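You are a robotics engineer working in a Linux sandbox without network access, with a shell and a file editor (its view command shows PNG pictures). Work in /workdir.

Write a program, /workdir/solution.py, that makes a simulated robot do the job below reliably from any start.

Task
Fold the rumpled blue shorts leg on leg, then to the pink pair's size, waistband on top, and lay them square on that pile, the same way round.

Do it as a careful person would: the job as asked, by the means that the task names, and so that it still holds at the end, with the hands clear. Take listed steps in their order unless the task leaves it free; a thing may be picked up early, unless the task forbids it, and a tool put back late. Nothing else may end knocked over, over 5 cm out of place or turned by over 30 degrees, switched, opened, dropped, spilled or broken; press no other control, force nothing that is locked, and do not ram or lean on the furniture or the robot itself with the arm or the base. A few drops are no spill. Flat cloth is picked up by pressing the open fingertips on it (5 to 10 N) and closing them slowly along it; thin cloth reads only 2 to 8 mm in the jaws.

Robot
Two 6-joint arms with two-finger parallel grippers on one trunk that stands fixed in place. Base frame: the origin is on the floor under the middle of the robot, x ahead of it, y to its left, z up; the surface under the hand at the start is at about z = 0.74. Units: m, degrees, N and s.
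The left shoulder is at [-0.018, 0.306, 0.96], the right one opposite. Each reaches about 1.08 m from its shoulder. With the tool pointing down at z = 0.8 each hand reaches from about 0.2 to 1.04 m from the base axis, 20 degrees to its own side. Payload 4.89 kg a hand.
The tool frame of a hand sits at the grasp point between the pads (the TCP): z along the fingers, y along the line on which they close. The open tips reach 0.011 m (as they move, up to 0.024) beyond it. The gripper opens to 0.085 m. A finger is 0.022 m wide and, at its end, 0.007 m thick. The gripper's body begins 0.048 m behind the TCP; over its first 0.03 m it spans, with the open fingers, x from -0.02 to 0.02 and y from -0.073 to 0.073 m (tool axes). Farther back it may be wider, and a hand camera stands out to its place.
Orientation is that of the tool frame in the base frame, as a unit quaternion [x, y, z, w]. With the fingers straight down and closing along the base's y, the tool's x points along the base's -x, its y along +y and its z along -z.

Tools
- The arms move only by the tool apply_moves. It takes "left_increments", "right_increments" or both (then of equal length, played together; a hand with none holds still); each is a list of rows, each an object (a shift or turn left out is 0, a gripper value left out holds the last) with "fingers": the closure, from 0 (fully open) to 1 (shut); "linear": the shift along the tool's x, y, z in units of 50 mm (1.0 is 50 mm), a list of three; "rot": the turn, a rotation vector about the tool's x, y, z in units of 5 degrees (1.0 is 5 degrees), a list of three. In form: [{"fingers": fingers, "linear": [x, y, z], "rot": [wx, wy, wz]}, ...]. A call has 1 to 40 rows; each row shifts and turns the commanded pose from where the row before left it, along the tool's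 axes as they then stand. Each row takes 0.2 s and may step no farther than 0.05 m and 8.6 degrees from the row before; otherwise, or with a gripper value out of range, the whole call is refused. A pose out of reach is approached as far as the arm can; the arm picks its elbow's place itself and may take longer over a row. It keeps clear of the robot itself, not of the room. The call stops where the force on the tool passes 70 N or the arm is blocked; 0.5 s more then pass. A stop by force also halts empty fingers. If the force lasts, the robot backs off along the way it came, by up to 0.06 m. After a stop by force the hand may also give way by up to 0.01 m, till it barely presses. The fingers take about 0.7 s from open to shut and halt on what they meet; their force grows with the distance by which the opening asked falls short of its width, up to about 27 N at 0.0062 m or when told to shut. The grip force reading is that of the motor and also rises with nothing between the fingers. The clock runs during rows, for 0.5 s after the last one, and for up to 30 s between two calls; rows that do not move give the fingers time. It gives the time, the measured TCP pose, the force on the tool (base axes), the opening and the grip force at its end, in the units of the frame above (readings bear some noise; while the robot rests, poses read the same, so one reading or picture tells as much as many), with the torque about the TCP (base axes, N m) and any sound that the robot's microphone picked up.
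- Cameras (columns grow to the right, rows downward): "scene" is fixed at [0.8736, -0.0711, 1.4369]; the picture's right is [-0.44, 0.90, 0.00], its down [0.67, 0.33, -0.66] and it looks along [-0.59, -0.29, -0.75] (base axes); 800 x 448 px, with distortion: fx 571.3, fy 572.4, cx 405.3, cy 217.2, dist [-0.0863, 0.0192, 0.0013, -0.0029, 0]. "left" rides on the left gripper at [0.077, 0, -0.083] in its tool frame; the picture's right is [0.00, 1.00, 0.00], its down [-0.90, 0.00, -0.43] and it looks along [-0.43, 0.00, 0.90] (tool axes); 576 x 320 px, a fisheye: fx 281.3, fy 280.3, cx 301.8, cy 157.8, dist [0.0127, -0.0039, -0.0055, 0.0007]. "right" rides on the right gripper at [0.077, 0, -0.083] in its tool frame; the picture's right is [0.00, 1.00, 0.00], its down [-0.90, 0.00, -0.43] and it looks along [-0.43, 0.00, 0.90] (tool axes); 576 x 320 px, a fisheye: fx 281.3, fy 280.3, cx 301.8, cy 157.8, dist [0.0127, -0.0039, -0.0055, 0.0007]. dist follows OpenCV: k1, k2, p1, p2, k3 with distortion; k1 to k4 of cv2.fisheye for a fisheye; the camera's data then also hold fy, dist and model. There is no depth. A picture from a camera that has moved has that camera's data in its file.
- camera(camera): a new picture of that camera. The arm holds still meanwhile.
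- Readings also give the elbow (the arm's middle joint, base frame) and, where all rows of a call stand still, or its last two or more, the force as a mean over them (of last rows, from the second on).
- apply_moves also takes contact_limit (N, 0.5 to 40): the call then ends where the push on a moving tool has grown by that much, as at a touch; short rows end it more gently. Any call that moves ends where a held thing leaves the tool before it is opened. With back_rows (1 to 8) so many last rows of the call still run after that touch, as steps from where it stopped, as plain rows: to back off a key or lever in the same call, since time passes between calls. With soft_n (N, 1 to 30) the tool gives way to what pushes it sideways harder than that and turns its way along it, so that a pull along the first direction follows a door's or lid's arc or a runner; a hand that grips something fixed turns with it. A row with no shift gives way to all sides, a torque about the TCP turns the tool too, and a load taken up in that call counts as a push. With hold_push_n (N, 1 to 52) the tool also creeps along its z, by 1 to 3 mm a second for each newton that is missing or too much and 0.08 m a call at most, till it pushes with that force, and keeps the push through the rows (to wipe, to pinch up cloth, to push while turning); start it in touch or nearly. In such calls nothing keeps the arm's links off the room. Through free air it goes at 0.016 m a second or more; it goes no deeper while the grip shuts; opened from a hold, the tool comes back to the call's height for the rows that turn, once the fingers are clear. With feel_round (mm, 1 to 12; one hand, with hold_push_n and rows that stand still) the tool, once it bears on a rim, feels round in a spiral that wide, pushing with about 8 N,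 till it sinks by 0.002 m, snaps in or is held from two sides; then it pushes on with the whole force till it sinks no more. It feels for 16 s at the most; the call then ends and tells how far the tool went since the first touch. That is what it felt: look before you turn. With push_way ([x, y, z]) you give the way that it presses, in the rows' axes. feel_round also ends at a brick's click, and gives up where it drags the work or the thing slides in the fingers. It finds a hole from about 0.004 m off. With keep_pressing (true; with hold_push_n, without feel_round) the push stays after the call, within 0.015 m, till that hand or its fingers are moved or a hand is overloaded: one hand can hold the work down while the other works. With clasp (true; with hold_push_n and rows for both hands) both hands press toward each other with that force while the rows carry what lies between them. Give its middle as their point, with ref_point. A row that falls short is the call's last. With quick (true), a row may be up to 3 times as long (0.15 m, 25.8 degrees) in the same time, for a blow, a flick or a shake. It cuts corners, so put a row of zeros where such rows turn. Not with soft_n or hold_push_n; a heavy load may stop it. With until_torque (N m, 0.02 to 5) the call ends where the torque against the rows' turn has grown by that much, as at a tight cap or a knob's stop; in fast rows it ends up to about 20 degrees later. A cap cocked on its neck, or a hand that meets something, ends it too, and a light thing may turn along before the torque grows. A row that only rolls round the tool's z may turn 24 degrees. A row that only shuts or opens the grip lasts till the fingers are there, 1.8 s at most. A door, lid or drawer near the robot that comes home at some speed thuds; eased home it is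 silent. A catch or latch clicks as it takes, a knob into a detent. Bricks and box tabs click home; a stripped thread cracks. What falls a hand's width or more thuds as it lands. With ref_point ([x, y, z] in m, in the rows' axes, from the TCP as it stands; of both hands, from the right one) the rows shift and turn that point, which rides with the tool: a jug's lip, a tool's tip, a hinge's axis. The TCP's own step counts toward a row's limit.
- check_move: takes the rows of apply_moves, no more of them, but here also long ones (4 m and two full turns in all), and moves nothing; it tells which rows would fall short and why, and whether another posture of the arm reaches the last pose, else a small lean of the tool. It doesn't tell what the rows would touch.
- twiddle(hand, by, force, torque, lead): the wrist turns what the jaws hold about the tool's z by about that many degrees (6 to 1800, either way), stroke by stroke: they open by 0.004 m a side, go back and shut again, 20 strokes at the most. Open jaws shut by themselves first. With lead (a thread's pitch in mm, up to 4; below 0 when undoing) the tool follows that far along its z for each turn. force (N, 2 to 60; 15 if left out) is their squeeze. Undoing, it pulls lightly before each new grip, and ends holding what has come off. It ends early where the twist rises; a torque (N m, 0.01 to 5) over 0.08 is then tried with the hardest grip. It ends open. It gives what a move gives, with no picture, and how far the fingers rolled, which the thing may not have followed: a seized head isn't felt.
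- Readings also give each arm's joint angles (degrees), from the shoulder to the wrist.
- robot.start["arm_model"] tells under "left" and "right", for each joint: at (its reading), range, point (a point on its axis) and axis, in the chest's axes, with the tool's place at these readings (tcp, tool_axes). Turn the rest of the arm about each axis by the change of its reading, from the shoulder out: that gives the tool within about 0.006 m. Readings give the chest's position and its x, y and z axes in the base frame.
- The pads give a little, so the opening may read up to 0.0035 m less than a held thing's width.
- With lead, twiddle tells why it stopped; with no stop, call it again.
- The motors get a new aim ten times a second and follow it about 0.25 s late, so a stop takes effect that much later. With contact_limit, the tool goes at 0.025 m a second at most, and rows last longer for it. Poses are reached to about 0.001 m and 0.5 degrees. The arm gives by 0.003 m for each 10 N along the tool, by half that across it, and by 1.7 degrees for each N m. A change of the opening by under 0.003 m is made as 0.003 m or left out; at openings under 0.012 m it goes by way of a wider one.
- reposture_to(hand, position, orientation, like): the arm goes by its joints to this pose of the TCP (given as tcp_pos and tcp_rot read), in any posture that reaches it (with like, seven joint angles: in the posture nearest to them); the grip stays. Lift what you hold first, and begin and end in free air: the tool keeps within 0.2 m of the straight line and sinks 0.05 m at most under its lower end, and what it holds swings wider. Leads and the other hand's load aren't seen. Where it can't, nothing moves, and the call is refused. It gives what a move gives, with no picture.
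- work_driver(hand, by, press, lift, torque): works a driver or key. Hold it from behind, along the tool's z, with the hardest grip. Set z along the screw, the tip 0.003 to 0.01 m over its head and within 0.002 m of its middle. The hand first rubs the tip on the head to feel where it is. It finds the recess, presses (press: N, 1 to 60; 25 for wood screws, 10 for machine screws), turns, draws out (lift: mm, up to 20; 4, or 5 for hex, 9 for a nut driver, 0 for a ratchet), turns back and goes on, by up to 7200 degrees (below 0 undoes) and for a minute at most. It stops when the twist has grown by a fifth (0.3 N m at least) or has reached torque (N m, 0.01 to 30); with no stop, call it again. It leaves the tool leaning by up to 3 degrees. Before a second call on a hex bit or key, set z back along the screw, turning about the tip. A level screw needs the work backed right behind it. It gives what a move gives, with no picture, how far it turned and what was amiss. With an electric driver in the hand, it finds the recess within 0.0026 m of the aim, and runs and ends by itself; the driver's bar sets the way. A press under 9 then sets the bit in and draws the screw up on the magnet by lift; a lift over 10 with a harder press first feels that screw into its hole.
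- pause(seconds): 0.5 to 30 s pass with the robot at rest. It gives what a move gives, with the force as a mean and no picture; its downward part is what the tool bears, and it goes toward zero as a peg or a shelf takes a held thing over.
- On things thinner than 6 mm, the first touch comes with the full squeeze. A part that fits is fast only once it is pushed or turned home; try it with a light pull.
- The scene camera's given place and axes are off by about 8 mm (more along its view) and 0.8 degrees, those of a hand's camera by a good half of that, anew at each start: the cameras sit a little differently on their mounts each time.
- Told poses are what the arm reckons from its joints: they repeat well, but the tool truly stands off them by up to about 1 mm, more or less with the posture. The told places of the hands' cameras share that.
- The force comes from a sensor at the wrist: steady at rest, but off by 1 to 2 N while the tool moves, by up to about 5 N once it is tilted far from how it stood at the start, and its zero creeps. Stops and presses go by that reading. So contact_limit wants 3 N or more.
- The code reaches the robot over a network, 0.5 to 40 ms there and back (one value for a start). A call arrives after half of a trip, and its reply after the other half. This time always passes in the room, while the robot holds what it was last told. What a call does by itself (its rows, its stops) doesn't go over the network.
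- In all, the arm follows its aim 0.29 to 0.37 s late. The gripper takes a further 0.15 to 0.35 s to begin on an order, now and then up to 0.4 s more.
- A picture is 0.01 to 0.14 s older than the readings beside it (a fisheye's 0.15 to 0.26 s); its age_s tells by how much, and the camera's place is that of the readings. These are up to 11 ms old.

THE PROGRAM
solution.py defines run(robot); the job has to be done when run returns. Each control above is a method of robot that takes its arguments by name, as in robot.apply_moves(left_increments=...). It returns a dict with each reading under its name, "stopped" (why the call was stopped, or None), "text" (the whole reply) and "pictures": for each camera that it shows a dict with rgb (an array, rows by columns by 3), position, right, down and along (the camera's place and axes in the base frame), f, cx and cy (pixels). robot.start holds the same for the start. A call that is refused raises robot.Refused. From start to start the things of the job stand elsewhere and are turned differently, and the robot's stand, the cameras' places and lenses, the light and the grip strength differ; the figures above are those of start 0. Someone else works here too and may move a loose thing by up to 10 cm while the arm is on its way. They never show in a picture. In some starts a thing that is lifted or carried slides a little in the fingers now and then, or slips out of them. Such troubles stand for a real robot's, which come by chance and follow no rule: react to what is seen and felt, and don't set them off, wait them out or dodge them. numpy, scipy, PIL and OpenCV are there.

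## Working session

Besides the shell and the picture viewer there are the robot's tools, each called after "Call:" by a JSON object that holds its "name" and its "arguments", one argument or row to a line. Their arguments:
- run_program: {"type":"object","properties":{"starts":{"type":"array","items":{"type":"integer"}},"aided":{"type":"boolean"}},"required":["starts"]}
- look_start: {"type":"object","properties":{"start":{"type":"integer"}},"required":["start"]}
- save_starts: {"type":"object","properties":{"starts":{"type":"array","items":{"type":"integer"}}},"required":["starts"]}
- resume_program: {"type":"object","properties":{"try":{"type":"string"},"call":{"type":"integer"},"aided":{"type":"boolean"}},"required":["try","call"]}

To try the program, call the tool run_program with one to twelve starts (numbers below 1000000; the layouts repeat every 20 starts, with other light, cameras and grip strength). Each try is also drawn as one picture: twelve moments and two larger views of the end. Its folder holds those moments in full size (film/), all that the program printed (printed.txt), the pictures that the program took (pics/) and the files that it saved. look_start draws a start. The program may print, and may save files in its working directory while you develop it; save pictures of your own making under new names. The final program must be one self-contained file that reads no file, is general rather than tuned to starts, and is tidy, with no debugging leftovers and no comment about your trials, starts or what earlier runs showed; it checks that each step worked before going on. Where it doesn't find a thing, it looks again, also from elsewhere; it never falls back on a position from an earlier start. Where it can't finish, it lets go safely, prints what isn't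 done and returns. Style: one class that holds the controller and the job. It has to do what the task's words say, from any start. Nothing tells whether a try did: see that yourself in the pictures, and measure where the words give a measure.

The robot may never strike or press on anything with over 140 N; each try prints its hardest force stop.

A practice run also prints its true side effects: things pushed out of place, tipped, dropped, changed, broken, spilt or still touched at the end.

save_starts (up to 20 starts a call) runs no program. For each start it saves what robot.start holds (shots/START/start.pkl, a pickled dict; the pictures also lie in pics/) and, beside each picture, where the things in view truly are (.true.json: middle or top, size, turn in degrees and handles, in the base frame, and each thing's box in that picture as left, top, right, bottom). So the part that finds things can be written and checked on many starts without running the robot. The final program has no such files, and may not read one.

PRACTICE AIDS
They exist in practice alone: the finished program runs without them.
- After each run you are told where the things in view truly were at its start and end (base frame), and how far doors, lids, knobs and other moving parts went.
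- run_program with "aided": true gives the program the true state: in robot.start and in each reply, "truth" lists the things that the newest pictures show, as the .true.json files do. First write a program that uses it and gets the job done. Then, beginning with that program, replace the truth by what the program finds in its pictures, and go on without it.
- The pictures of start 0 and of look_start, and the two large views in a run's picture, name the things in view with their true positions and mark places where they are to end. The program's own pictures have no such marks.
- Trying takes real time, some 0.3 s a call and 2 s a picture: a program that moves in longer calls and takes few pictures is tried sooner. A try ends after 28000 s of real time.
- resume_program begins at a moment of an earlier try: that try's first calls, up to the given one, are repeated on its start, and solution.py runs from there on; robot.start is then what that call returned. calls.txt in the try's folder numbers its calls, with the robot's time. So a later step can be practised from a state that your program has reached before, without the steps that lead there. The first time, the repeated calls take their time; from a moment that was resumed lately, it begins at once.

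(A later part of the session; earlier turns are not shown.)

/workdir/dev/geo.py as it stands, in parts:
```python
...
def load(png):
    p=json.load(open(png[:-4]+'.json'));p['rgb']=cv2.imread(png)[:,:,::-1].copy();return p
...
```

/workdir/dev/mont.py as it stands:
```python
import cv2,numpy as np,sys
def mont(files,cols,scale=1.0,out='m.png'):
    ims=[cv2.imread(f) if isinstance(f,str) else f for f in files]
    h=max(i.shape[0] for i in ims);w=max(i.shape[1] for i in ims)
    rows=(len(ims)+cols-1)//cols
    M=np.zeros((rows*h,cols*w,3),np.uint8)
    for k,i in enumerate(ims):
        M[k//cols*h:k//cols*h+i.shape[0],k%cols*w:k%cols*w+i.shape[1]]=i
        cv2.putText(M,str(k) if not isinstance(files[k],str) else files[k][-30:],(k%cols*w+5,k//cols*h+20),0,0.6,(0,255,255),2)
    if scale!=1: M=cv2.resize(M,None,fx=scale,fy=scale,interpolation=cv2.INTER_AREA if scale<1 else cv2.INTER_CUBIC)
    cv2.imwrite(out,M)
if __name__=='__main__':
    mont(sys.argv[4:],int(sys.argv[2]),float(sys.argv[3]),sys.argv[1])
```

```bash
cd /workdir && cat dev/dbg.py dev/j2.py dev/j3.py dev/e9.py; cat dev/v.py; cat dev/kin.py
```

```text
import time as _t
class Spy:
    def __init__(s,robot):
        s.r=robot;s.start=robot.start;s.Refused=robot.Refused;s.n=0;s.t0=_t.time();s.f=open('log.txt','w',buffering=1);s.truth=None;s.things={}
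        s.tr(robot.start)
    def tr(s,st):
        for o in st.get('truth') or []:
            s.things[o['name']]=o
            if o['name']=='blue shorts':
                s.truth=o;print('    T',o.get('own_corners'),o.get('neck'),o.get('lies_open'),'top',o.get('top_z'),{k:v for k,v in o.items() if k not in('name','box','own_corners','neck','lies_open','top_z','corners','centre')} or '',file=s.f)
    def __getattr__(s,name):
        def call(**k):
            st=getattr(s.r,name)(**k);s.n+=1
            o={a:(len(b) if a.endswith('ments') else b) for a,b in k.items()}
            o=' '.join(f"{a.replace('_increments','')}={b}" for a,b in o.items())
            extra=[l[:150] for l in st['text'].split('\n') if any(w in l for w in('reach','stopped','sound','short','slip','clear','heard'))]
            if name=='camera': print(f'[{s.n}] camera {o}',file=s.f)
            else: print(f"[{s.n} t={st.get('time',0):.1f} r={_t.time()-s.t0:.0f}] {o}",*[f"| {h[0]} {np.round(st[h+'_tcp_pos'],3).tolist()} F{st[h+'_ft_force']} w{st[h+'_grip_width']*1000:.1f} g{st[h+'_grip_force']:.0f}" for h in HANDS if h+'_increments' in k or name=='pause'],*extra,file=s.f)
            s.tr(st);return st
        return call
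def show(job,shape,tag,pts=(),lines=()):
    v=shape.view;im=np.clip(v.rgb*(170/np.percentile(v.rgb[...,1][v.seen],80)),0,255).astype(np.uint8)[::-1,::-1,::-1].copy()
    H,W=im.shape[:2];px=lambda p:(int(round(W-1-(p[1]-v.low[1])/CELL)),int(round(H-1-(p[0]-v.low[0])/CELL)))
    for p in shape.outline[::3]: im[px(p)[::-1]]=(255,255,255)
    for l in lines: cv2.polylines(im,[np.array([px(p) for p in l])],True,(0,255,255),1)
    t=job.robot.truth
    if t and 'own_corners' in t:
        for n,p in zip(['H','H','W','W','n'],t['own_corners']+[t['neck']]): cv2.circle(im,px(p),2,(0,0,255),-1);cv2.putText(im,n,px(p),0,.4,(0,0,255),1)
    for p in pts: cv2.circle(im,px(p),4,(0,255,0),1)
    cv2.putText(im,f'{job.robot.n} {tag}',(3,H-5),0,.5,(0,255,255),1)
    cv2.imwrite(f'v{job.robot.n:03d}_{tag.split()[0]}.png',im)
STARTS= [(0.5545, -0.0814), (0.5577, 0.0542), (0.5438, 0.1358), (0.56, 0.0202), (0.5437, 0.1365), (0.4737, 0.0186), (0.5667, 0.3462), (0.537, 0.1614), (0.6899, 0.2535), (0.6615, 0.2617), (0.5109, 0.2304), (0.5601, 0.0247), (0.5593, 0.254), (0.649, 0.2517), (0.5972, 0.0573), (0.6639, 0.2889), (0.4735, -0.0262), (0.5506, 0.105), (0.5186, 0.2129), (0.5595, -0.0428)]
class Lost(Exception): pass
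class Job(Core):
    def note(self,*a): print('  #',*a,file=self.robot.f)
    def T(self): return np.array(self.robot.truth['own_corners']+[self.robot.truth['neck']])[:,:2]
    def carry(self,goals,**k):
        ok=self.move(goals,**k)
        if not all(map(self.holds,goals)): raise Lost
        return ok
    def wait(self,t): self.state=self.robot.pause(seconds=t)
    def trail(self,hand,yaw,length):
        s=SIDE[hand];x=max(self.near+0.19,.45)
        top=length+0.04
        y0=self.mid-s*0.2
        R=tool(yaw)
        while extension(hand,*leaned(hand,above((x,y0),top),R))>STRETCHED-.02: y0+=s*.01
        y1=self.mid+s*0.30
        p=self.pose(hand)[0]
        a=above((x,y0),top)
        self.carry({hand:[leaned(hand,p+[0,0,.12],R)]+[leaned(hand,p+(a-p)*[t,t,0]+[0,0,.12+(a[2]-p[2]-.12)*u],R) for t,u in((.2,.4),(.55,.8),(.8,1),(1,1))]})
        self.wait(.8)
        self.robot.camera(camera=hand)
        b=above((x,y1),max(top-0.8*abs(y1-y0),.15))
        self.carry({hand:[leaned(hand,a+(b-a)*[t,t,t**1.15],R) for t in np.linspace(0,1,7)[1:]]},speed=.18)
        o=OTHER[hand]
        self.move({o:[self.look_pose(o,(x+.13,y0-s*.03),.48)]},speed=.45,opening=JAW)
        view=TopView([self.picture(o)],(self.near-.05,self.mid-.65),(self.near+.68,self.mid+.4),.008)
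        m=view.blue()&((y1-view.xy[...,1])*s>.05)
        sh=Shape(view,largest(m))
        tip=sh.outline[np.argmax(np.linalg.norm(sh.outline-(b[:2]+[0,s*.1]),axis=1))]
        n=sh.inward(tip)
        show(self,sh,'tail',[tip+n*.022])
        return tip,n
    def aside(self,hand):
        return above((.45,max(self.mid+.45,.3) if hand=='left' else self.mid-.4),.4),tool()
    def grasp_any(self,xy,jaws,free):
        gs={h:self.grasp_pose(h,xy,jaws,free) for h in HANDS}
        h=min(HANDS,key=lambda h:np.linalg.norm(xy-shoulder(h)[:2]))
        self.move({OTHER[h]:[self.aside(OTHER[h])]},speed=.45)
        return h,gs[h]
    def hang(self,yaws,height):
        P={h:self.pose(h)[0] for h in HANDS}
        d=P['left']-P['right'];c=(P['left']+P['right'])/2;a0=heading(d);turn=wrap(90-a0);w0=np.linalg.norm(d)
        goal=above((max(self.near+.22,.48),self.mid),height)
        def poses(c,w,t=1.,dz=0.):
            e=np.append(toward(a0+turn*t)*np.sqrt(w*w-dz*dz),dz)/2
            return {h:leaned(h,c+SIDE[h]*e,tool(yaws[h]+turn*t)) for h in HANDS}
        def go(seq,**k): return self.carry({h:[q[h] for q in seq] for h in HANDS},**k)
        go([poses(c+(goal-c)*[t,t,u],w0,t,d[2]*(1-u)) for t,u in((0.1,.2),(.35,.45),(.6,.7),(.85,.9),(1,1))])
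        self.poses,self.go,self.goal=poses,go,goal
        return w0
    def span(self): return np.linalg.norm(self.pose('left')[0]-self.pose('right')[0])
    def farthest(self,x,y,z,w):
        while max(extension(h,*q) for h,q in self.poses(above((x,y),z),w).items())>STRETCHED-.015: x-=.01
        return above((x,y),z)
    def open_out(self,sh):
        tip=sh.sharpest();n=sh.inward(tip)
        hand,g=self.grasp_any(tip+.022*n,heading(n)+90,90)
        self.pinch({hand:g});yaws={hand:g['yaw']}
        for k in range(2):
            tip,n=self.trail(hand,yaws[hand],[.56,.67][k])
            o=OTHER[hand];g=self.grasp_pose(o,tip+.022*n,heading(n)+90,free=90);yaws[o]=g['yaw']
            self.pinch({o:g})
            if k==0:
                p=self.pose(hand)[0];self.move({hand:[leaned(hand,p-[0,SIDE[hand]*.12,0.03],self.pose(hand)[1])]})
                self.release([hand],JAW);self.move({hand:[self.aside(hand)]},speed=.45);hand=o
        w=self.hang(yaws,.54)
        self.go([self.poses(self.goal,.64)],contact_limit=4)
        w=min(self.span()-.02,.6)
        x1=max(self.near+.06,.36)
        a=self.farthest(min(x1+.48,.9),self.mid-.01,.46,w);b=above((x1,self.mid-.02),.04)
        self.go([self.poses(a,w)],speed=.18);self.wait(.5)
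        self.go([self.poses(a+(b-a)*t,w-(.06*t*t if w>.5 else 0)) for t in np.linspace(0,1,8)[1:]],speed=.2)
        self.release(HANDS)
    def pull(self):
        self.send({h:[{}]*2 for h in HANDS})
        return (self.state['right_mean force'][1]-self.state['left_mean force'][1])/2
    def lay_flat(self,sh,W):
        W=sorted(W,key=lambda p:-p[1]);e=unit(W[0]-W[1]);n=left_of(e)*np.sign(left_of(e)@(sh.centre-W[0]))
        turn=wrap(90-heading(e))
        if self.V['wg']==0: gs={h:self.grasp_pose(h,w-SIDE[h]*e*.022+n*.012,heading(n),free=60,later=turn) for h,w in zip(HANDS,W)}
        else: gs={h:self.grasp_pose(h,w-SIDE[h]*e*.015+n*.015,heading(n-SIDE[h]*e),free=60,later=turn) for h,w in zip(HANDS,W)}
        self.pinch(gs)
        w=self.hang({h:g['yaw'] for h,g in gs.items()},.53)
        f0=self.pull();self.note('pull0',f0,w)
        while w<.35:
            w+=.01;self.go([self.poses(self.goal,w)]);f=self.pull();self.note('pull',f,w)
            if f>1.5: break
        self.robot.camera(camera='left')
        x1=max(self.near+.035,.36)
        a=self.farthest(x1+.53,self.mid,.50,w);b=above((x1,self.mid),.03)
        if self.V['swing']:
            self.go([self.poses(a,w)]+[self.poses(a+(b-a)*t,w) for t in np.linspace(0,1,12)[1:]],speed=.42)
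        else:
            self.go([self.poses(a,w)],speed=.18);self.wait(.5)
            self.go([self.poses(a+(b-a)*t,w) for t in np.linspace(0,1,8)[1:]],speed=.2)
        self.release(HANDS)
    def arc(self,src,dst,end,rise=.42,speed=.16):
        return {h:[leaned(h,above(src[h]+(dst[h]-src[h])*(1-np.cos(t))/2,.03+(end-.03)*t/np.pi+rise*np.linalg.norm(dst[h]-src[h])*np.sin(t)),self.R[h]) for t in np.linspace(0,np.pi,13)[1:]] for h in src}
    def fold(self,src,dst,gs,end):
        self.R={h:tool(g['yaw']) for h,g in gs.items()}
        d=unit(sum(dst[h]-src[h] for h in src));slide=0
        while max(np.linalg.norm(dst[h]-slide*d-shoulder(h)[:2]) for h in src)>(1.02 if len(src)==2 else .92) and slide<.25: slide+=.01
        self.note('slide',slide)
        path=self.arc({h:src[h]-slide*d for h in src},{h:dst[h]-slide*d for h in src},end)
        if slide:
            for h in src:
                r=np.linalg.norm(dst[h]-src[h])/2;up=src[h]+d*r*(1-np.cos(.6));z=.03+r*np.sin(.6)*.92
                path[h]=[leaned(h,above(up,z),self.R[h]),leaned(h,above(up-slide*d,z),self.R[h])]+path[h][3:]
        self.carry(path,speed=.16)
        self.release(list(src))
    def fold_legs(self):
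        T=self.T();H=sorted(T[:2],key=lambda p:-p[1]);W=sorted(T[2:4],key=lambda p:-p[1])
        e=unit(W[0]-W[1]);d=-left_of(e)
        w=[W[0]-e*.01+d*.022,W[1]+e*.01+d*.022];hm=[H[0]-e*.012-d*.025,H[1]+e*.012-d*.025]
        hh='right' if np.linalg.norm(hm[0]-shoulder('right')[:2])<min(.98,np.linalg.norm(hm[1]-shoulder('left')[:2])) else 'left'
        src={hh:hm[0],OTHER[hh]:w[0]};dst={hh:hm[1],OTHER[hh]:w[1]}
        gs={h:self.grasp_pose(h,src[h],heading(e),free=30) for h in HANDS}
        self.pinch(gs);self.fold(src,dst,gs,.036)
    def fold_waist(self,sh):
        T=self.T();w=T[2:4].mean(0);hm=T[:2].mean(0)
        d=toward(heading(hm-w)+12);e=left_of(d)
        pts=sh.points[np.abs((sh.points-w)@d-.025)<.01];m=pts.mean(0)
        pts=sh.points[np.abs((sh.points-m)@e)<.012];m=m+d*((pts-m)@d).min()
        src=m+d*.014;dst=m+d*(.54-.014)
        h=min(HANDS,key=lambda h:np.linalg.norm(dst-shoulder(h)[:2]))
        self.move({OTHER[h]:[self.aside(OTHER[h])]},speed=.45)
        gs={h:self.grasp_pose(h,src,heading(d),base=.003)}
        self.pinch(gs,opening=.05);self.fold({h:src},{h:dst},gs,.036)
    def stack(self,sh):
        (cx,cy),sz,a=cv2.minAreaRect(sh.outline.astype(np.float32));a=wrap(a,90);d=toward(a);e=left_of(d)
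        lo=(sh.points@d).min();m=sh.points[np.abs(sh.points@d-lo-.03)<.01].mean(0);m=m+d*(lo-m@d)
        off=(sh.points@e).max()-m@e
        h='right';self.move({'left':[self.aside('left')]},speed=.45)
        ins,op=[(.012,.055),(.025,.08)][self.V['cg']]
        g=self.grasp_pose(h,m+d*ins,a,base=.01);g['yaw']=a-90;g['R']=tool(a-90)
        self.pinch({h:g},opening=op,hover=.012);self.robot.camera(camera=h)
        p=g['p'];R=tool(-90);end=np.array([self.px-.137+ins,self.py+.153-off])
        top=above(p[:2]+d*.17,.34)
        self.carry({h:[leaned(h,above(p[:2]+d*.04,.12),g['R']),leaned(h,top,g['R']),leaned(h,above(end+[.3,0],.35),R)]},speed=.15)
        self.wait(.8)
        self.move({'left':[leaned('left',above((.45,max(self.mid-.1,-.2)),.25),tool(-80,40))]},speed=.45);self.robot.camera(camera='left')
        self.move({'left':[self.aside('left')]},speed=.45)
        Q=tool(-90,0,-20 if np.linalg.norm(end-shoulder(h)[:2])<.3 else 0)
        self.carry({h:[leaned(h,above(end+[.29,0],.31),R),(above(end+[.14,0],.17),R),(above(end,.07),Q)]},speed=.12)
        self.robot.camera(camera=h)
        self.release([h],op)
        self.move({h:[self.look_pose(h,(self.px+.1,self.py+.1),.42)]},speed=.45,opening=JAW)
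        view=TopView([self.picture(h)],(self.near-.05,self.mid-.75),(self.near+.68,self.mid+.3),.035)
        show(self,Shape(view,view.blue()),'end')
    def job(self):
        for ya,hh in((60,.42),(-60,.42)):
            self.move({h:[leaned(h,above((max(self.near+.2,.45),self.mid+.2*SIDE[h]),hh-.08),tool(ya*SIDE[h],-10))] for h in HANDS},speed=.45)
            for h in HANDS: self.picture(h)
        stage='heap'
        for _ in range(8):
            sh=self.survey();show(self,sh,f'{stage} a={sh.area:.3f} {self.V}')
            T=self.T();W=T[2:4]
            try:
                if stage=='flat' and self.robot.truth['lies_open']>.8: self.fold_legs();stage='leg'
                elif stage=='leg': self.fold_waist(sh);stage='folded'
                elif stage=='folded': self.stack(sh);return
                elif np.linalg.norm(W[0]-W[1])>.28 and max(np.linalg.norm(sh.outline-w,axis=1).min() for w in W)<.02: self.lay_flat(sh,W);stage='flat'
                else: self.open_out(sh);stage='open'
            except Lost:
                self.note('LOST');stage='heap'
                hs=[h for h in HANDS if self.holds(h)]
                if hs:
                    h=hs[0];self.move({OTHER[h]:[self.aside(OTHER[h])]},speed=.45)
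                    self.move({h:[leaned(h,above((max(self.near+.25,.45),self.mid),.12),self.pose(h)[1])]});self.release(hs)
def run(robot):
    robot=Spy(robot);j=Job(robot)
    j.px,j.py=robot.things['folded pink shorts']['centre'][:2]
    k=STARTS.index(tuple(robot.start['left_tcp_pos'][:2]))
    j.V=dict(wg=k%2,swing=k//2%2,cg=k//4%2)
    j.near,j.mid=j.px-.21,j.py+.50
    j.job()
def tip(w): return -0.0332+np.sqrt(0.0572**2-(w/2-0.006)**2)
class Job3(Job):
    def snap(self): self.robot.camera(camera='scene')
    def grip(self,hand,xy,jaws,opening,sweep=0.,tilt=0.,under=.002,later=0.):
        """jaws end at xy; sweep=1: the finger on the `jaws` side stands still"""
        n=toward(jaws);b=bearing(hand,xy)-later/2;yaw=b+wrap(jaws+90-b,180);s=np.sign(left_of(toward(yaw))@n)
        best=None
        for pitch in range(-32,33,4):
            R=tool(yaw,pitch,s*tilt)
            f=lambda w,R=R,pitch=pitch: above(xy-n*sweep*w/2,under+w/2*np.sin(np.radians(tilt))+.011*abs(np.sin(np.radians(pitch))))-tip(w)*R[:,2]
            c=abs(pitch)+1e4*max(extension(hand,f(opening),R)-STRETCHED,0)
            if best is None or c<best[0]: best=(c,f,R)
        return dict(at=best[1],R=best[2],yaw=yaw,opening=opening,p=best[1](0))
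    def pinch3(self,gs):
        rows={}
        self.move2({h:[leaned(h,g['at'](g['opening'])+[0,0,.08],g['R']),(g['at'](g['opening'])+[0,0,.03],g['R'])] for h,g in gs.items()},.4,{h:g['opening'] for h,g in gs.items()})
        self.move({h:[(g['at'](g['opening'])+[0,0,.008],g['R']),(g['at'](g['opening'])+[0,0,.002],g['R']),(g['at'](g['opening']),g['R'])] for h,g in gs.items()},speed=.12)
        for _ in range(3):
            light=[h for h in gs if self.push(h)<3.5]
            if not light: break
            self.send({h:[{}]*4 for h in light},hold_push_n=7)
        n=int(np.ceil((max(g['opening'] for g in gs.values())-.014)/.008))
        for h,g in gs.items():
            ws=list(np.linspace(g['opening'],.014,n+1))+[0]
            rows[h]=[{'fingers':1-b/JAW,'linear':(g['R'].T@(g['at'](b)-g['at'](a))/.05).tolist()} for a,b in zip(ws,ws[1:])]+[{}]*5
            rows[h]+=[{'linear':(g['R'].T@[0,0,z]/.05).tolist()} for z in (.002,.002,.002,.002,.004,.008)]
        self.send(rows)
        for _ in range(2):
            weak=[h for h in gs if self.state[h+'_grip_force']<12]
            if weak: self.send({h:[{'fingers':1-(self.state[h+'_grip_width']+.003)/JAW},{'fingers':1.}] for h in weak})
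    def move2(self,goals,speed,openings):
        send=self.send
        def s(rows,**k):
            for h in rows:
                for r in rows[h]: r['fingers']=1-openings[h]/JAW
            return send(rows,**k)
        self.send=s;self.move(goals,speed=speed);self.send=send
    def notch(self,sh):
        o=sh.outline;hull=np.sort(cv2.convexHull(o.astype(np.float32),returnPoints=False).ravel());best=None
        for a,b in zip(hull,np.append(hull[1:],hull[0]+len(o))):
            q=o[np.arange(a,b+1)%len(o)];dep=np.abs((q-q[0])@left_of(unit(q[-1]-q[0])))
            if best is None or dep.max()>best[0]: best=(dep.max(),a+dep.argmax())
        i=best[1];C=o[i%len(o)];d=unit(o[(i+60)%len(o)]+o[(i-60)%len(o)]-2*C);I=[]
        for s in (1,-1):
            q=o[(i+s*np.arange(125))%len(o)];I.append(q[np.argmax(np.abs((q-C)@left_of(unit(q[-1]-C))))])
        return C,d,sorted(I,key=lambda p:-p@left_of(d))
    def close_gap(self,sh):
        C,d,I=self.notch(sh);e=left_of(d);h='right'
        self.move({OTHER[h]:[self.aside(OTHER[h])]},speed=.45)
        ax=unit(C-self.T()[4]);k=int(abs((I[1]-C)@left_of(ax))>abs((I[0]-C)@left_of(ax)));s=1-2*k
        g=self.grip(h,I[k]+s*e*.025-d*.012,heading(-d),.036);self.pinch3({h:g})
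        p,R=self.pose(h);mv=np.append(I[1-k]-I[k]-s*e*.008,0)
        self.carry({h:[(p+mv,R),(p+mv-[0,0,.016],R)]},speed=.1);self.release([h],.036);return I[1-k]+s*e*.003
    def m2(self,sh,M):
        C=M;I=[M,M];N=self.T()[4];d=unit(M-N);e=left_of(d);gap=abs((I[0]-I[1])@e)
        show(self,sh,f'm2 gap{gap:.3f}',[C,*I])
        hh='left' if M[1]<.05 else 'right';wh=OTHER[hh];turn=wrap(90*SIDE[hh]-heading(d))
        src={wh:N+d*.02,hh:M-d*(.02+abs((I[0]-I[1])@d)/2)}
        gs={wh:self.grip(wh,src[wh],heading(e),.04,later=turn),hh:self.grip(hh,src[hh],heading(e),min(.05+gap,JAW),later=turn)}
        self.pinch3(gs)
        c0=(src[wh]+src[hh])/2;w0=np.linalg.norm(src[hh]-src[wh])
        P=lambda c,z,t=1,w=w0:{h:leaned(h,above(c+toward(heading(src[hh]-src[wh])+turn*t)*w/2*(1 if h==hh else -1),z),tool(gs[h]['yaw']+turn*t)) for h in HANDS}
        go=lambda seq,**k:self.carry({h:[q[h] for q in seq] for h in HANDS},**k)
        u=np.array([-SIDE[hh],0.]);c1=np.array([max(self.near+.28,.54),self.mid]);a=c1-u*.18
        go([P(c0,.15,0),P(c0,.27,.1),P(c0,.33,.3),P(c0*.7+a*.3,.33,.55),P(c0*.4+a*.6,.33,.8),P(a,.33)],speed=.18)
        w=w0+.01;go([P(a,.33,1,w)])
        while w<w0+.04:
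            f=self.pull();self.note('pull',f,w)
            if f>1.6: break
            w+=.008;go([P(a,.33,1,w)])
        self.snap()
        go([P(a+u*.05,.27,1,w),P(a+u*.15,.2,1,w),P(a+u*.37,.032,1,w)],speed=.16);self.snap()
        self.release(HANDS,.04)
    def fold2(self,sh):
        T=self.T();N=T[4];W=T[2:4].mean(0);e=unit(N-W);d=-left_of(e);m=(N+W)/2-e*.01
        pts=sh.points[np.abs((sh.points-m)@e)<.012];m=m+d*((pts-m)@d).min()
        h='right';self.d=d;self.move({OTHER[h]:[self.aside(OTHER[h])]},speed=.45)
        g=self.grip(h,m+d*.028,heading(d),.045,sweep=1,tilt=5,under=.0);self.pinch3({h:g});self.robot.camera(camera=h)
        R=tool(g['yaw']);L=.27;r=L-.02
        self.carry({h:[leaned(h,above(m+d*(L-r*np.cos(t)),.035+r*.9*np.sin(t)),R) for t in np.linspace(0,np.pi/2,6)[1:]]},speed=.18);self.snap()
        self.carry({h:[leaned(h,above(m+d*(L-r*np.cos(t)),.04+r*.9*np.sin(t)),R) for t in np.linspace(np.pi/2,np.pi,6)[1:]]},speed=.18)
        self.release([h],.04)
    def stack3(self,sh):
        (cx,cy),sz,a=cv2.minAreaRect(sh.outline.astype(np.float32));a=heading(self.d)+wrap(a-heading(self.d),90);d=toward(a);e=left_of(d)
        lo=(sh.points@d).min();m=sh.points[np.abs(sh.points@d-lo-.035)<.01].mean(0)
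        pts=sh.points[np.abs((sh.points-m)@e)<.012];m=m+d*((pts-m)@d).min()
        off=(sh.points@e).max()-m@e
        h='right';self.move({'left':[self.aside('left')]},speed=.45)
        g=self.grip(h,m+d*.042,a,.062,sweep=1,tilt=6,under=.001,later=-a);self.pinch3({h:g});self.robot.camera(camera=h)
        R=tool(g['yaw']-a);end=np.array([self.px-.137+.02,self.py+.153-off]);p=g['p']
        self.carry({h:[leaned(h,above(p[:2]+d*.03,.12),g['R']),leaned(h,above(p[:2]+d*.13,.34),g['R']),leaned(h,above(end+[.3,0],.35),R)]},speed=.15)
        self.snap()
        self.carry({h:[leaned(h,above(end+[.29,0],.31),R),(above(end+[.14,0],.17),R),(above(end,.075),R)]},speed=.12)
        self.release([h],.05)
        self.move({h:[self.look_pose(h,(self.px+.04,self.py+.1),.45)]},speed=.45,opening=JAW)
        view=TopView([self.picture(h)],(self.near-.05,self.mid-.75),(self.near+.68,self.mid+.3),.04)
        show(self,Shape(view,view.blue()),'end')
    def look(self,tag):
        sh=self.survey();show(self,sh,f'{tag} a={sh.area:.3f}');return sh
def run(robot):
    robot=Spy(robot);j=Job3(robot)
    j.px,j.py=.472,-.566
    j.near,j.mid=j.px-.21,j.py+.50
    sh=j.survey();N=j.T()[4]
    o=sh.outline[(sh.outline[:,0]<N[0]+.03)&(sh.outline[:,1]>N[1]+.03)&(sh.outline[:,1]<N[1]+.26)]
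    d=unit([np.polyfit(o[:,1],o[:,0],1)[0],1]);e=-left_of(d);N=N+e*((o.mean(0)-N)@e)
    m=N+d*.275+e*.135;show(j,sh,'strip',[m,N])
    h='right';j.move({'left':[j.aside('left')]},speed=.45)
    g=j.grip(h,m,heading(d),.065,under=.004);j.pinch3({h:g});robot.camera(camera=h)
    p=g['p'];R=tool(g['yaw']-heading(d));end=np.array([j.px-.137+.02,j.py+.153-.135])
    j.carry({h:[(above(m,.15),g['R'])]},speed=.15);j.snap()
    j.carry({h:[(above(m,.34),g['R'])]},speed=.15);j.snap()
    j.carry({h:[leaned(h,above(end+[.3,0],.35),R)]},speed=.15);j.snap()
    j.carry({h:[leaned(h,above(end+[.29,0],.31),R),(above(end+[.14,0],.17),R),(above(end,.075),R)]},speed=.12)
    j.release([h],.05)
    j.move({h:[j.look_pose(h,(j.px+.04,j.py+.1),.45)]},speed=.45,opening=JAW)
    view=TopView([j.picture(h)],(j.near-.05,j.mid-.75),(j.near+.68,j.mid+.3),.04)
    show(j,Shape(view,view.blue()),'end');j.snap()
import cv2,glob,sys
sys.path.insert(0,'dev')
from mont import mont
d=glob.glob(f'runs/{sys.argv[1]}*')[0]
ims=[cv2.imread(f) for f in sorted(glob.glob(d+'/v*.png'))]+[cv2.resize(cv2.imread(f),(652,365),interpolation=cv2.INTER_AREA)[:,20:545] for f in sorted(glob.glob(d+'/pics/*scene.png')) if '000_' not in f]
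mont(ims,3,1,'dev/m1.png')
for l in open(d+'/log.txt'):
    if not l.startswith('    T') and 'camera' not in l: print(l.rstrip()[:260].replace(', ',','))
from core import *
def links(hand, p, R):
    wrist = p - 0.242 * R[:, 2]
    d = wrist - shoulder(hand)
    angle = heading(d) + SIDE[hand] * np.degrees(np.arcsin(min(0.134 / np.hypot(d[0], d[1]), 1.0)))
    out, across = np.append(toward(angle), 0.0), np.append(toward(angle + 90), 0.0)
    inner = -0.134 * SIDE[hand] * across
    knuckle = wrist - 0.1 * unit(np.cross(R[:, 2], across))
    end = knuckle - inner
    r, z = (end - shoulder(hand)) @ out, end[2] - shoulder(hand)[2]
    L = np.hypot(r, z)
    rise = np.arctan2(z, r) + np.arccos(np.clip((0.425 ** 2 + L * L - 0.392 ** 2) / (0.85 * L), -1, 1))
    elbow = shoulder(hand) + 0.425 * (np.cos(rise) * out + [0, 0, np.sin(rise)])
    chain = [shoulder(hand) + inner, elbow + inner, elbow, end, knuckle, wrist, p - 0.083 * R[:, 2], p + R @ [0.077, 0, -0.083]]
    return np.array(chain)
def pts(c):
    return np.concatenate([np.linspace(a,b,8) for a,b in zip(c,c[1:])])
def gap(a,b):
    A,B=pts(links('left',*a)),pts(links('right',*b));D=np.linalg.norm(A[:,None]-B,axis=2);i,j=np.unravel_index(D.argmin(),D.shape);return D.min(),i/8,j/8
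if __name__=='__main__':
    print(links('right',np.array([.4545,-.4855,.9981]),tool()).round(3))
    print(gap((np.array([.369,-.111,1.068]),tool(6)),(np.array([.784,-.093,1.054]),tool(6))))
    print(gap((np.array([.369,-.111,1.093]),tool(6)),(np.array([.784,-.093,1.086]),tool(6))))
    print(gap((np.array([.417,-.327,.856]),tool(6)),(np.array([.836,-.383,.872]),tool(6))))
```

```bash
cd /workdir && ls runs runs/015* runs/015*/pics runs/015*/film; python3 dev/v.py 015 | tail -30
```

```text
runs:
002_start9
003_start0
003_start18
003_start6
003_start9
004_start0
004_start18
004_start4
004_start6
004_start7
004_start9
005_start0
006_start18
007_start0
008_start0
009_start0
010_start0
010_start1
010_start11
010_start18
010_start2
010_start3
010_start4
010_start5
010_start6
010_start7
010_start8
010_start9
011_start2
012_start2
013_start1
013_start12
013_start2
013_start7
013_start8
013_start9
014_start2
015_start2

runs/015_start2:
calls.txt
film
film.png
log.txt
pics
printed.txt
solution.py
v003_strip.png
v019_end.png

runs/015_start2/film:
00_117s.png
01_124s.png
02_136s.png
03_143s.png
04_161s.png
05_170s.png
06_195s.png
07_197s.png
08_199s.png
09_203s.png
10_213s.png
11_213s.png

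runs/015_start2/pics:
129_left.json
129_left.png
130_right.json
130_right.png
136_right.json
136_right.png
138_scene.json
138_scene.png
140_scene.json
140_scene.png
142_scene.json
142_scene.png
147_right.json
147_right.png
148_scene.json
148_scene.png
[1 t=184.5 r=0] left=1 right=1 quick=True | l [0.578,0.099,1.176] F[-0.1,-0.2,-0.1] w85.0 g0 | r [0.577,-0.231,1.176] F[0.1,0.5,0.4] w85.0 g0
[4 t=186.0 r=3] left=4 quick=True | l [0.448,0.384,1.14] F[0.5,-0.9,0.3] w85.0 g0
[5 t=188.2 r=4] right=7 quick=True | r [0.456,-0.017,0.791] F[0.0,-0.1,-0.1] w65.1 g0
[6 t=189.4 r=8] right=3 | r [0.456,-0.016,0.762] F[-0.3,-0.9,3.9] w65.5 g1
[7 t=195.0 r=30] right=19 | r [0.455,-0.017,0.788] F[-0.2,0.1,-0.8] w7.4 g20
[9 t=196.5 r=38] right=4 | r [0.456,-0.017,0.891] F[-0.2,0.0,-2.1] w7.4 g20
[11 t=198.6 r=48] right=7 | r [0.456,-0.017,1.08] F[-0.1,-0.4,-2.8] w7.4 g20
[13 t=203.1 r=67] right=19 | r [0.655,-0.548,1.09] F[-0.1,0.6,-1.7] w6.6 g19
[15 t=207.6 r=97] right=19 | r [0.356,-0.547,0.815] F[3.4,0.2,2.8] w7.0 g20
[16 t=209.4 r=110] right=1 | r [0.356,-0.547,0.815] F[-0.3,-0.5,-0.1] w50.3 g0
[17 t=210.6 r=116] right=3 | r [0.355,-0.548,0.914] F[0.0,-0.1,-0.6] w50.3 g0
[18 t=212.4 r=117] right=6 quick=True | r [0.532,-0.467,1.086] F[-0.6,0.7,0.7] w85.0 g0
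```

View /workdir/dev/m1.png

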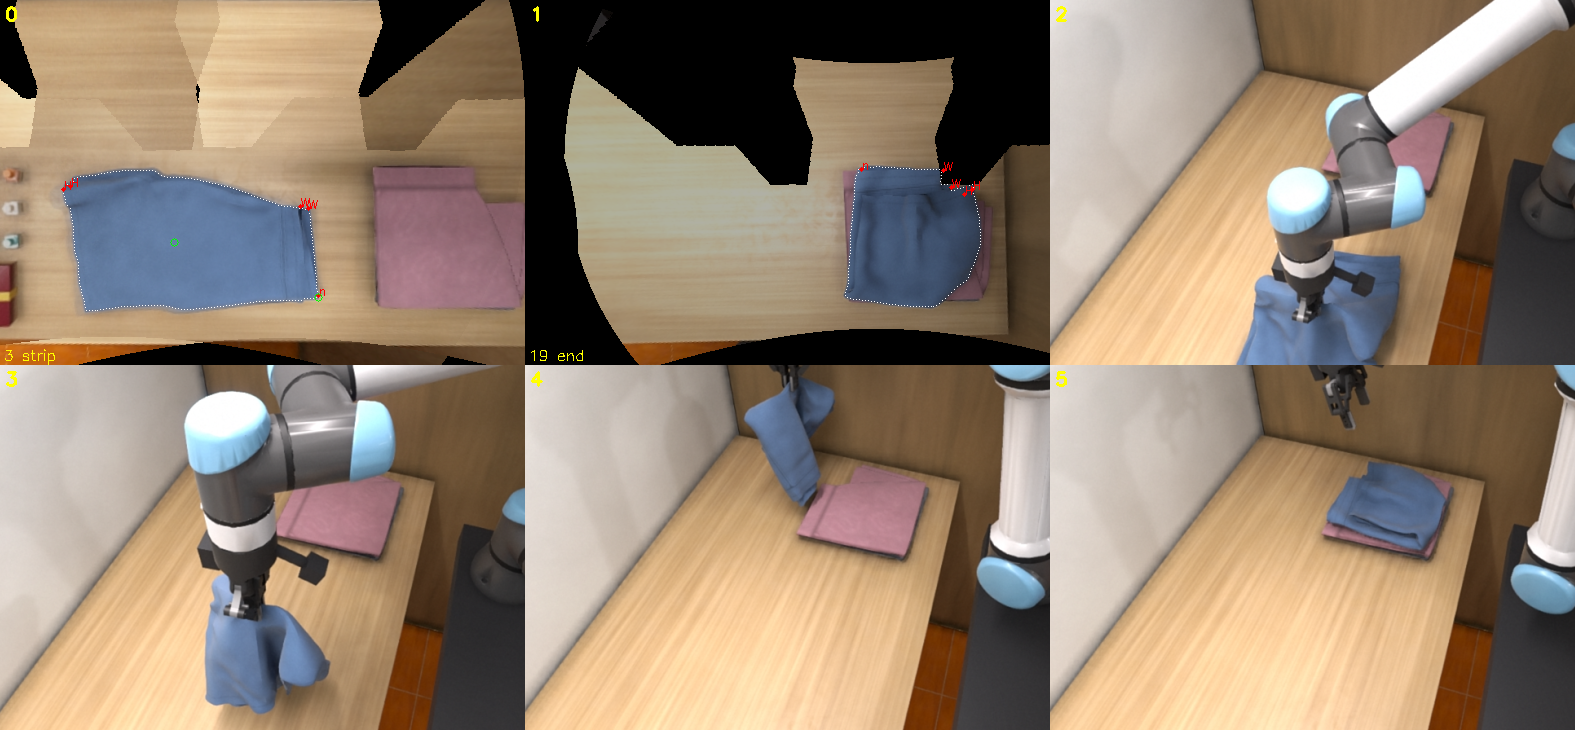

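View /workdir/start0/pics/000_scene.png

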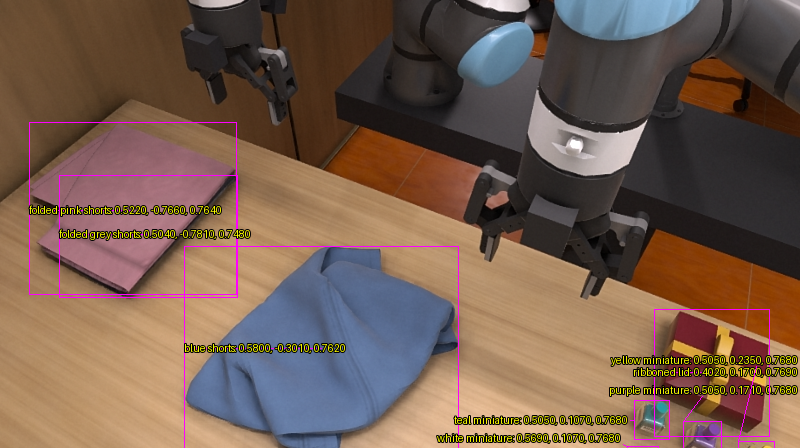

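```bash
cd /workdir && ls runs/*/v*end*.png runs/*/v*folded*.png; python3 dev/mont.py dev/m2.png 4 1 $(ls runs/01[0-4]*/v*folded*.png runs/01[0-4]*/v*end*.png | sort | head -16)
```

```text
runs/010_start0/v096_folded.png
runs/010_start0/v117_end.png
runs/010_start1/v096_folded.png
runs/010_start1/v117_end.png
runs/010_start11/v187_folded.png
runs/010_start11/v206_end.png
runs/010_start2/v096_folded.png
runs/010_start2/v117_end.png
runs/010_start3/v095_folded.png
runs/010_start3/v114_end.png
runs/010_start5/v094_folded.png
runs/010_start5/v114_end.png
runs/010_start7/v138_folded.png
runs/010_start7/v159_end.png
runs/010_start9/v099_folded.png
runs/010_start9/v119_end.png
runs/012_start2/v045_folded.png
runs/014_start2/v045_folded.png
runs/015_start2/v019_end.png
```

View /workdir/dev/m2.png

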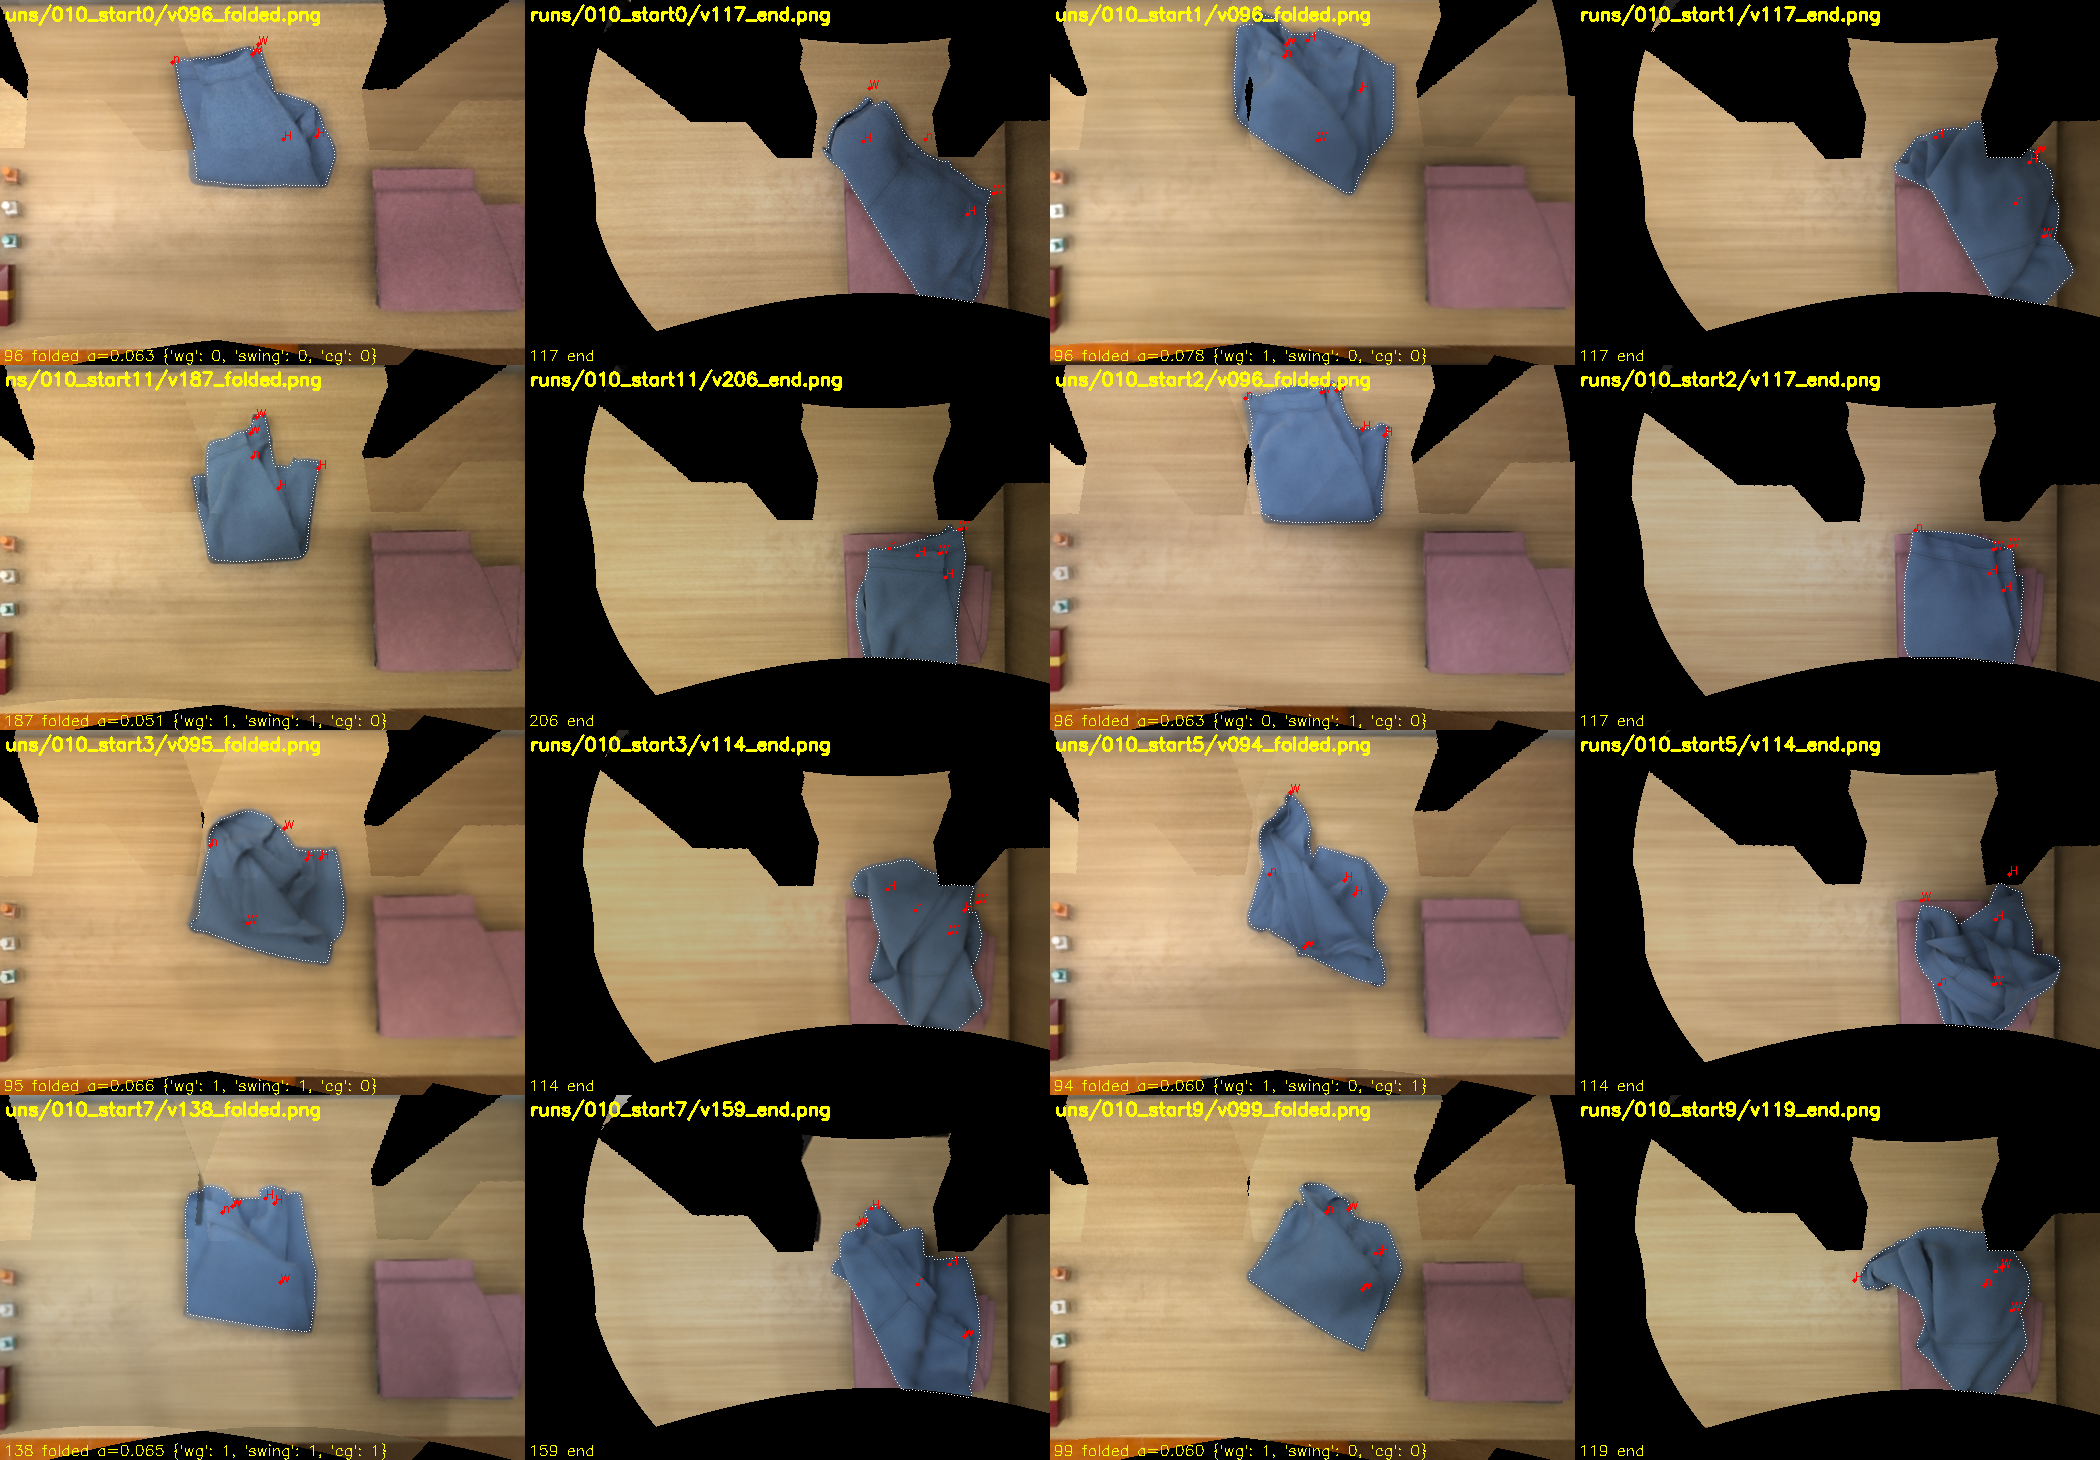

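```bash
cd /workdir && python3 - <<'E'
import json,glob
for f in glob.glob('shots/2/pics/*scene.true.json'):
    d=json.load(open(f))
    print({k:v for k,v in d.items() if k!='things'})
    for o in d['things']:
        if 'shorts' in o['name']: print(o)
E
tail -4 runs/015_start2/log.txt; cat runs/015_start2/printed.txt | tail -20; grep -n "T \[" runs/010_start2/log.txt | tail -12; sed -n 60,102p runs/014_start2/calls.txt | cut -c1-110
```

```text
{'time_s': 0.0}
{'name': 'blue shorts', 'centre': [0.498, -0.071, 0.762], 'corners': [[0.646, -0.053, 0.748], [0.464, 0.086, 0.754], [0.344, -0.111, 0.743], [0.624, -0.238, 0.747]], 'top_z': 0.816, 'own_corners': [[0.49, -0.089, 0.741], [0.55, 0.008, 0.741], [0.418, -0.067, 0.778], [0.595, -0.037, 0.741]], 'lies_open': 0.28, 'neck': [0.542, -0.026, 0.741], 'box': [269, 275, 445, 460]}
{'name': 'folded pink shorts', 'centre': [0.472, -0.566, 0.764], 'size': [0.317, 0.278, 0.016], 'yaw': -89.0, 'tilt': 0, 'foot_top_z': [0.756, 0.772], 'box': [358, 122, 517, 236]}
{'name': 'folded grey shorts', 'centre': [0.454, -0.58, 0.748], 'size': [0.317, 0.278, 0.016], 'yaw': -91.0, 'tilt': 0, 'foot_top_z': [0.737, 0.758], 'box': [360, 150, 520, 241]}
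[19] camera camera=right
    T [[0.562, -0.661, 0.796], [0.552, -0.646, 0.774], [0.601, -0.603, 0.785], [0.566, -0.619, 0.781]] [0.603, -0.441, 0.773] 0.25 top 0.826 
[20] camera camera=scene
    T [[0.562, -0.661, 0.796], [0.552, -0.646, 0.774], [0.601, -0.603, 0.785], [0.566, -0.619, 0.781]] [0.603, -0.441, 0.773] 0.25 top 0.826 
217:    T [[0.793, -0.338, 0.752], [0.803, -0.292, 0.75], [0.875, -0.245, 0.741], [0.868, -0.216, 0.759]] [0.862, -0.061, 0.742] 0.26 top 0.797 
219:    T [[0.582, -0.627, 0.87], [0.608, -0.597, 0.861], [0.678, -0.629, 0.825], [0.694, -0.596, 0.84]] [0.641, -0.458, 0.795] 0.1 top 1.084 
221:    T [[0.598, -0.634, 0.869], [0.622, -0.603, 0.86], [0.691, -0.63, 0.827], [0.705, -0.597, 0.842]] [0.673, -0.454, 0.796] 0.1 top 1.084 
223:    T [[0.591, -0.631, 0.87], [0.616, -0.601, 0.86], [0.686, -0.63, 0.827], [0.702, -0.597, 0.842]] [0.669, -0.454, 0.797] 0.1 top 1.084 
225:    T [[0.591, -0.632, 0.869], [0.617, -0.601, 0.86], [0.686, -0.63, 0.827], [0.702, -0.597, 0.842]] [0.67, -0.454, 0.797] 0.1 top 1.084 
227:    T [[0.59, -0.63, 0.869], [0.615, -0.6, 0.86], [0.685, -0.63, 0.827], [0.701, -0.597, 0.842]] [0.667, -0.455, 0.796] 0.1 top 1.084 
229:    T [[0.491, -0.625, 0.776], [0.522, -0.596, 0.779], [0.577, -0.636, 0.774], [0.569, -0.602, 0.793]] [0.61, -0.449, 0.783] 0.24 top 0.825 
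231:    T [[0.491, -0.625, 0.776], [0.522, -0.596, 0.779], [0.577, -0.636, 0.774], [0.569, -0.602, 0.793]] [0.61, -0.449, 0.783] 0.24 top 0.825 
233:    T [[0.491, -0.625, 0.776], [0.523, -0.596, 0.778], [0.578, -0.636, 0.773], [0.572, -0.603, 0.788]] [0.611, -0.448, 0.779] 0.23 top 0.829 
235:    T [[0.491, -0.625, 0.776], [0.523, -0.596, 0.778], [0.578, -0.636, 0.773], [0.572, -0.603, 0.788]] [0.611, -0.448, 0.779] 0.24 top 0.828 
237:    T [[0.491, -0.625, 0.776], [0.523, -0.596, 0.778], [0.578, -0.636, 0.773], [0.572, -0.603, 0.788]] [0.611, -0.448, 0.779] 0.24 top 0.828 
239:    T [[0.491, -0.625, 0.776], [0.523, -0.596, 0.778], [0.578, -0.636, 0.773], [0.572, -0.603, 0.788]] [0.611, -0.448, 0.779] 0.24 top 0.828 
60 103.8 s apply_moves
61 107.9 s apply_moves
62 108.9 s apply_moves
63 109.8 s apply_moves
64 110.8 s apply_moves
65 110.8 s camera
66 114.6 s apply_moves
67 116.0 s apply_moves
68 117.3 s apply_moves
69 119.2 s apply_moves
70 120.0 s apply_moves
71 120.1 s camera
72 120.1 s camera
73 121.6 s apply_moves
74 123.6 s apply_moves
75 124.8 s apply_moves
76 126.2 s apply_moves
77 135.7 s apply_moves
78 137.5 s apply_moves
79 138.9 s apply_moves
80 140.2 s apply_moves
81 142.8 s apply_moves
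82 142.8 s camera
83 142.9 s camera
84 145.8 s apply_moves
85 147.1 s apply_moves
86 148.6 s apply_moves
87 160.6 s apply_moves
88 162.0 s apply_moves
89 168.1 s apply_moves
90 169.0 s apply_moves
91 170.0 s apply_moves
92 170.8 s apply_moves
93 171.9 s apply_moves
94 171.9 s camera
95 175.7 s apply_moves
96 175.8 s camera
97 178.8 s apply_moves
98 180.9 s apply_moves
99 183.7 s apply_moves
100 183.7 s camera
101 183.7 s camera
102 185.2 s apply_moves
```

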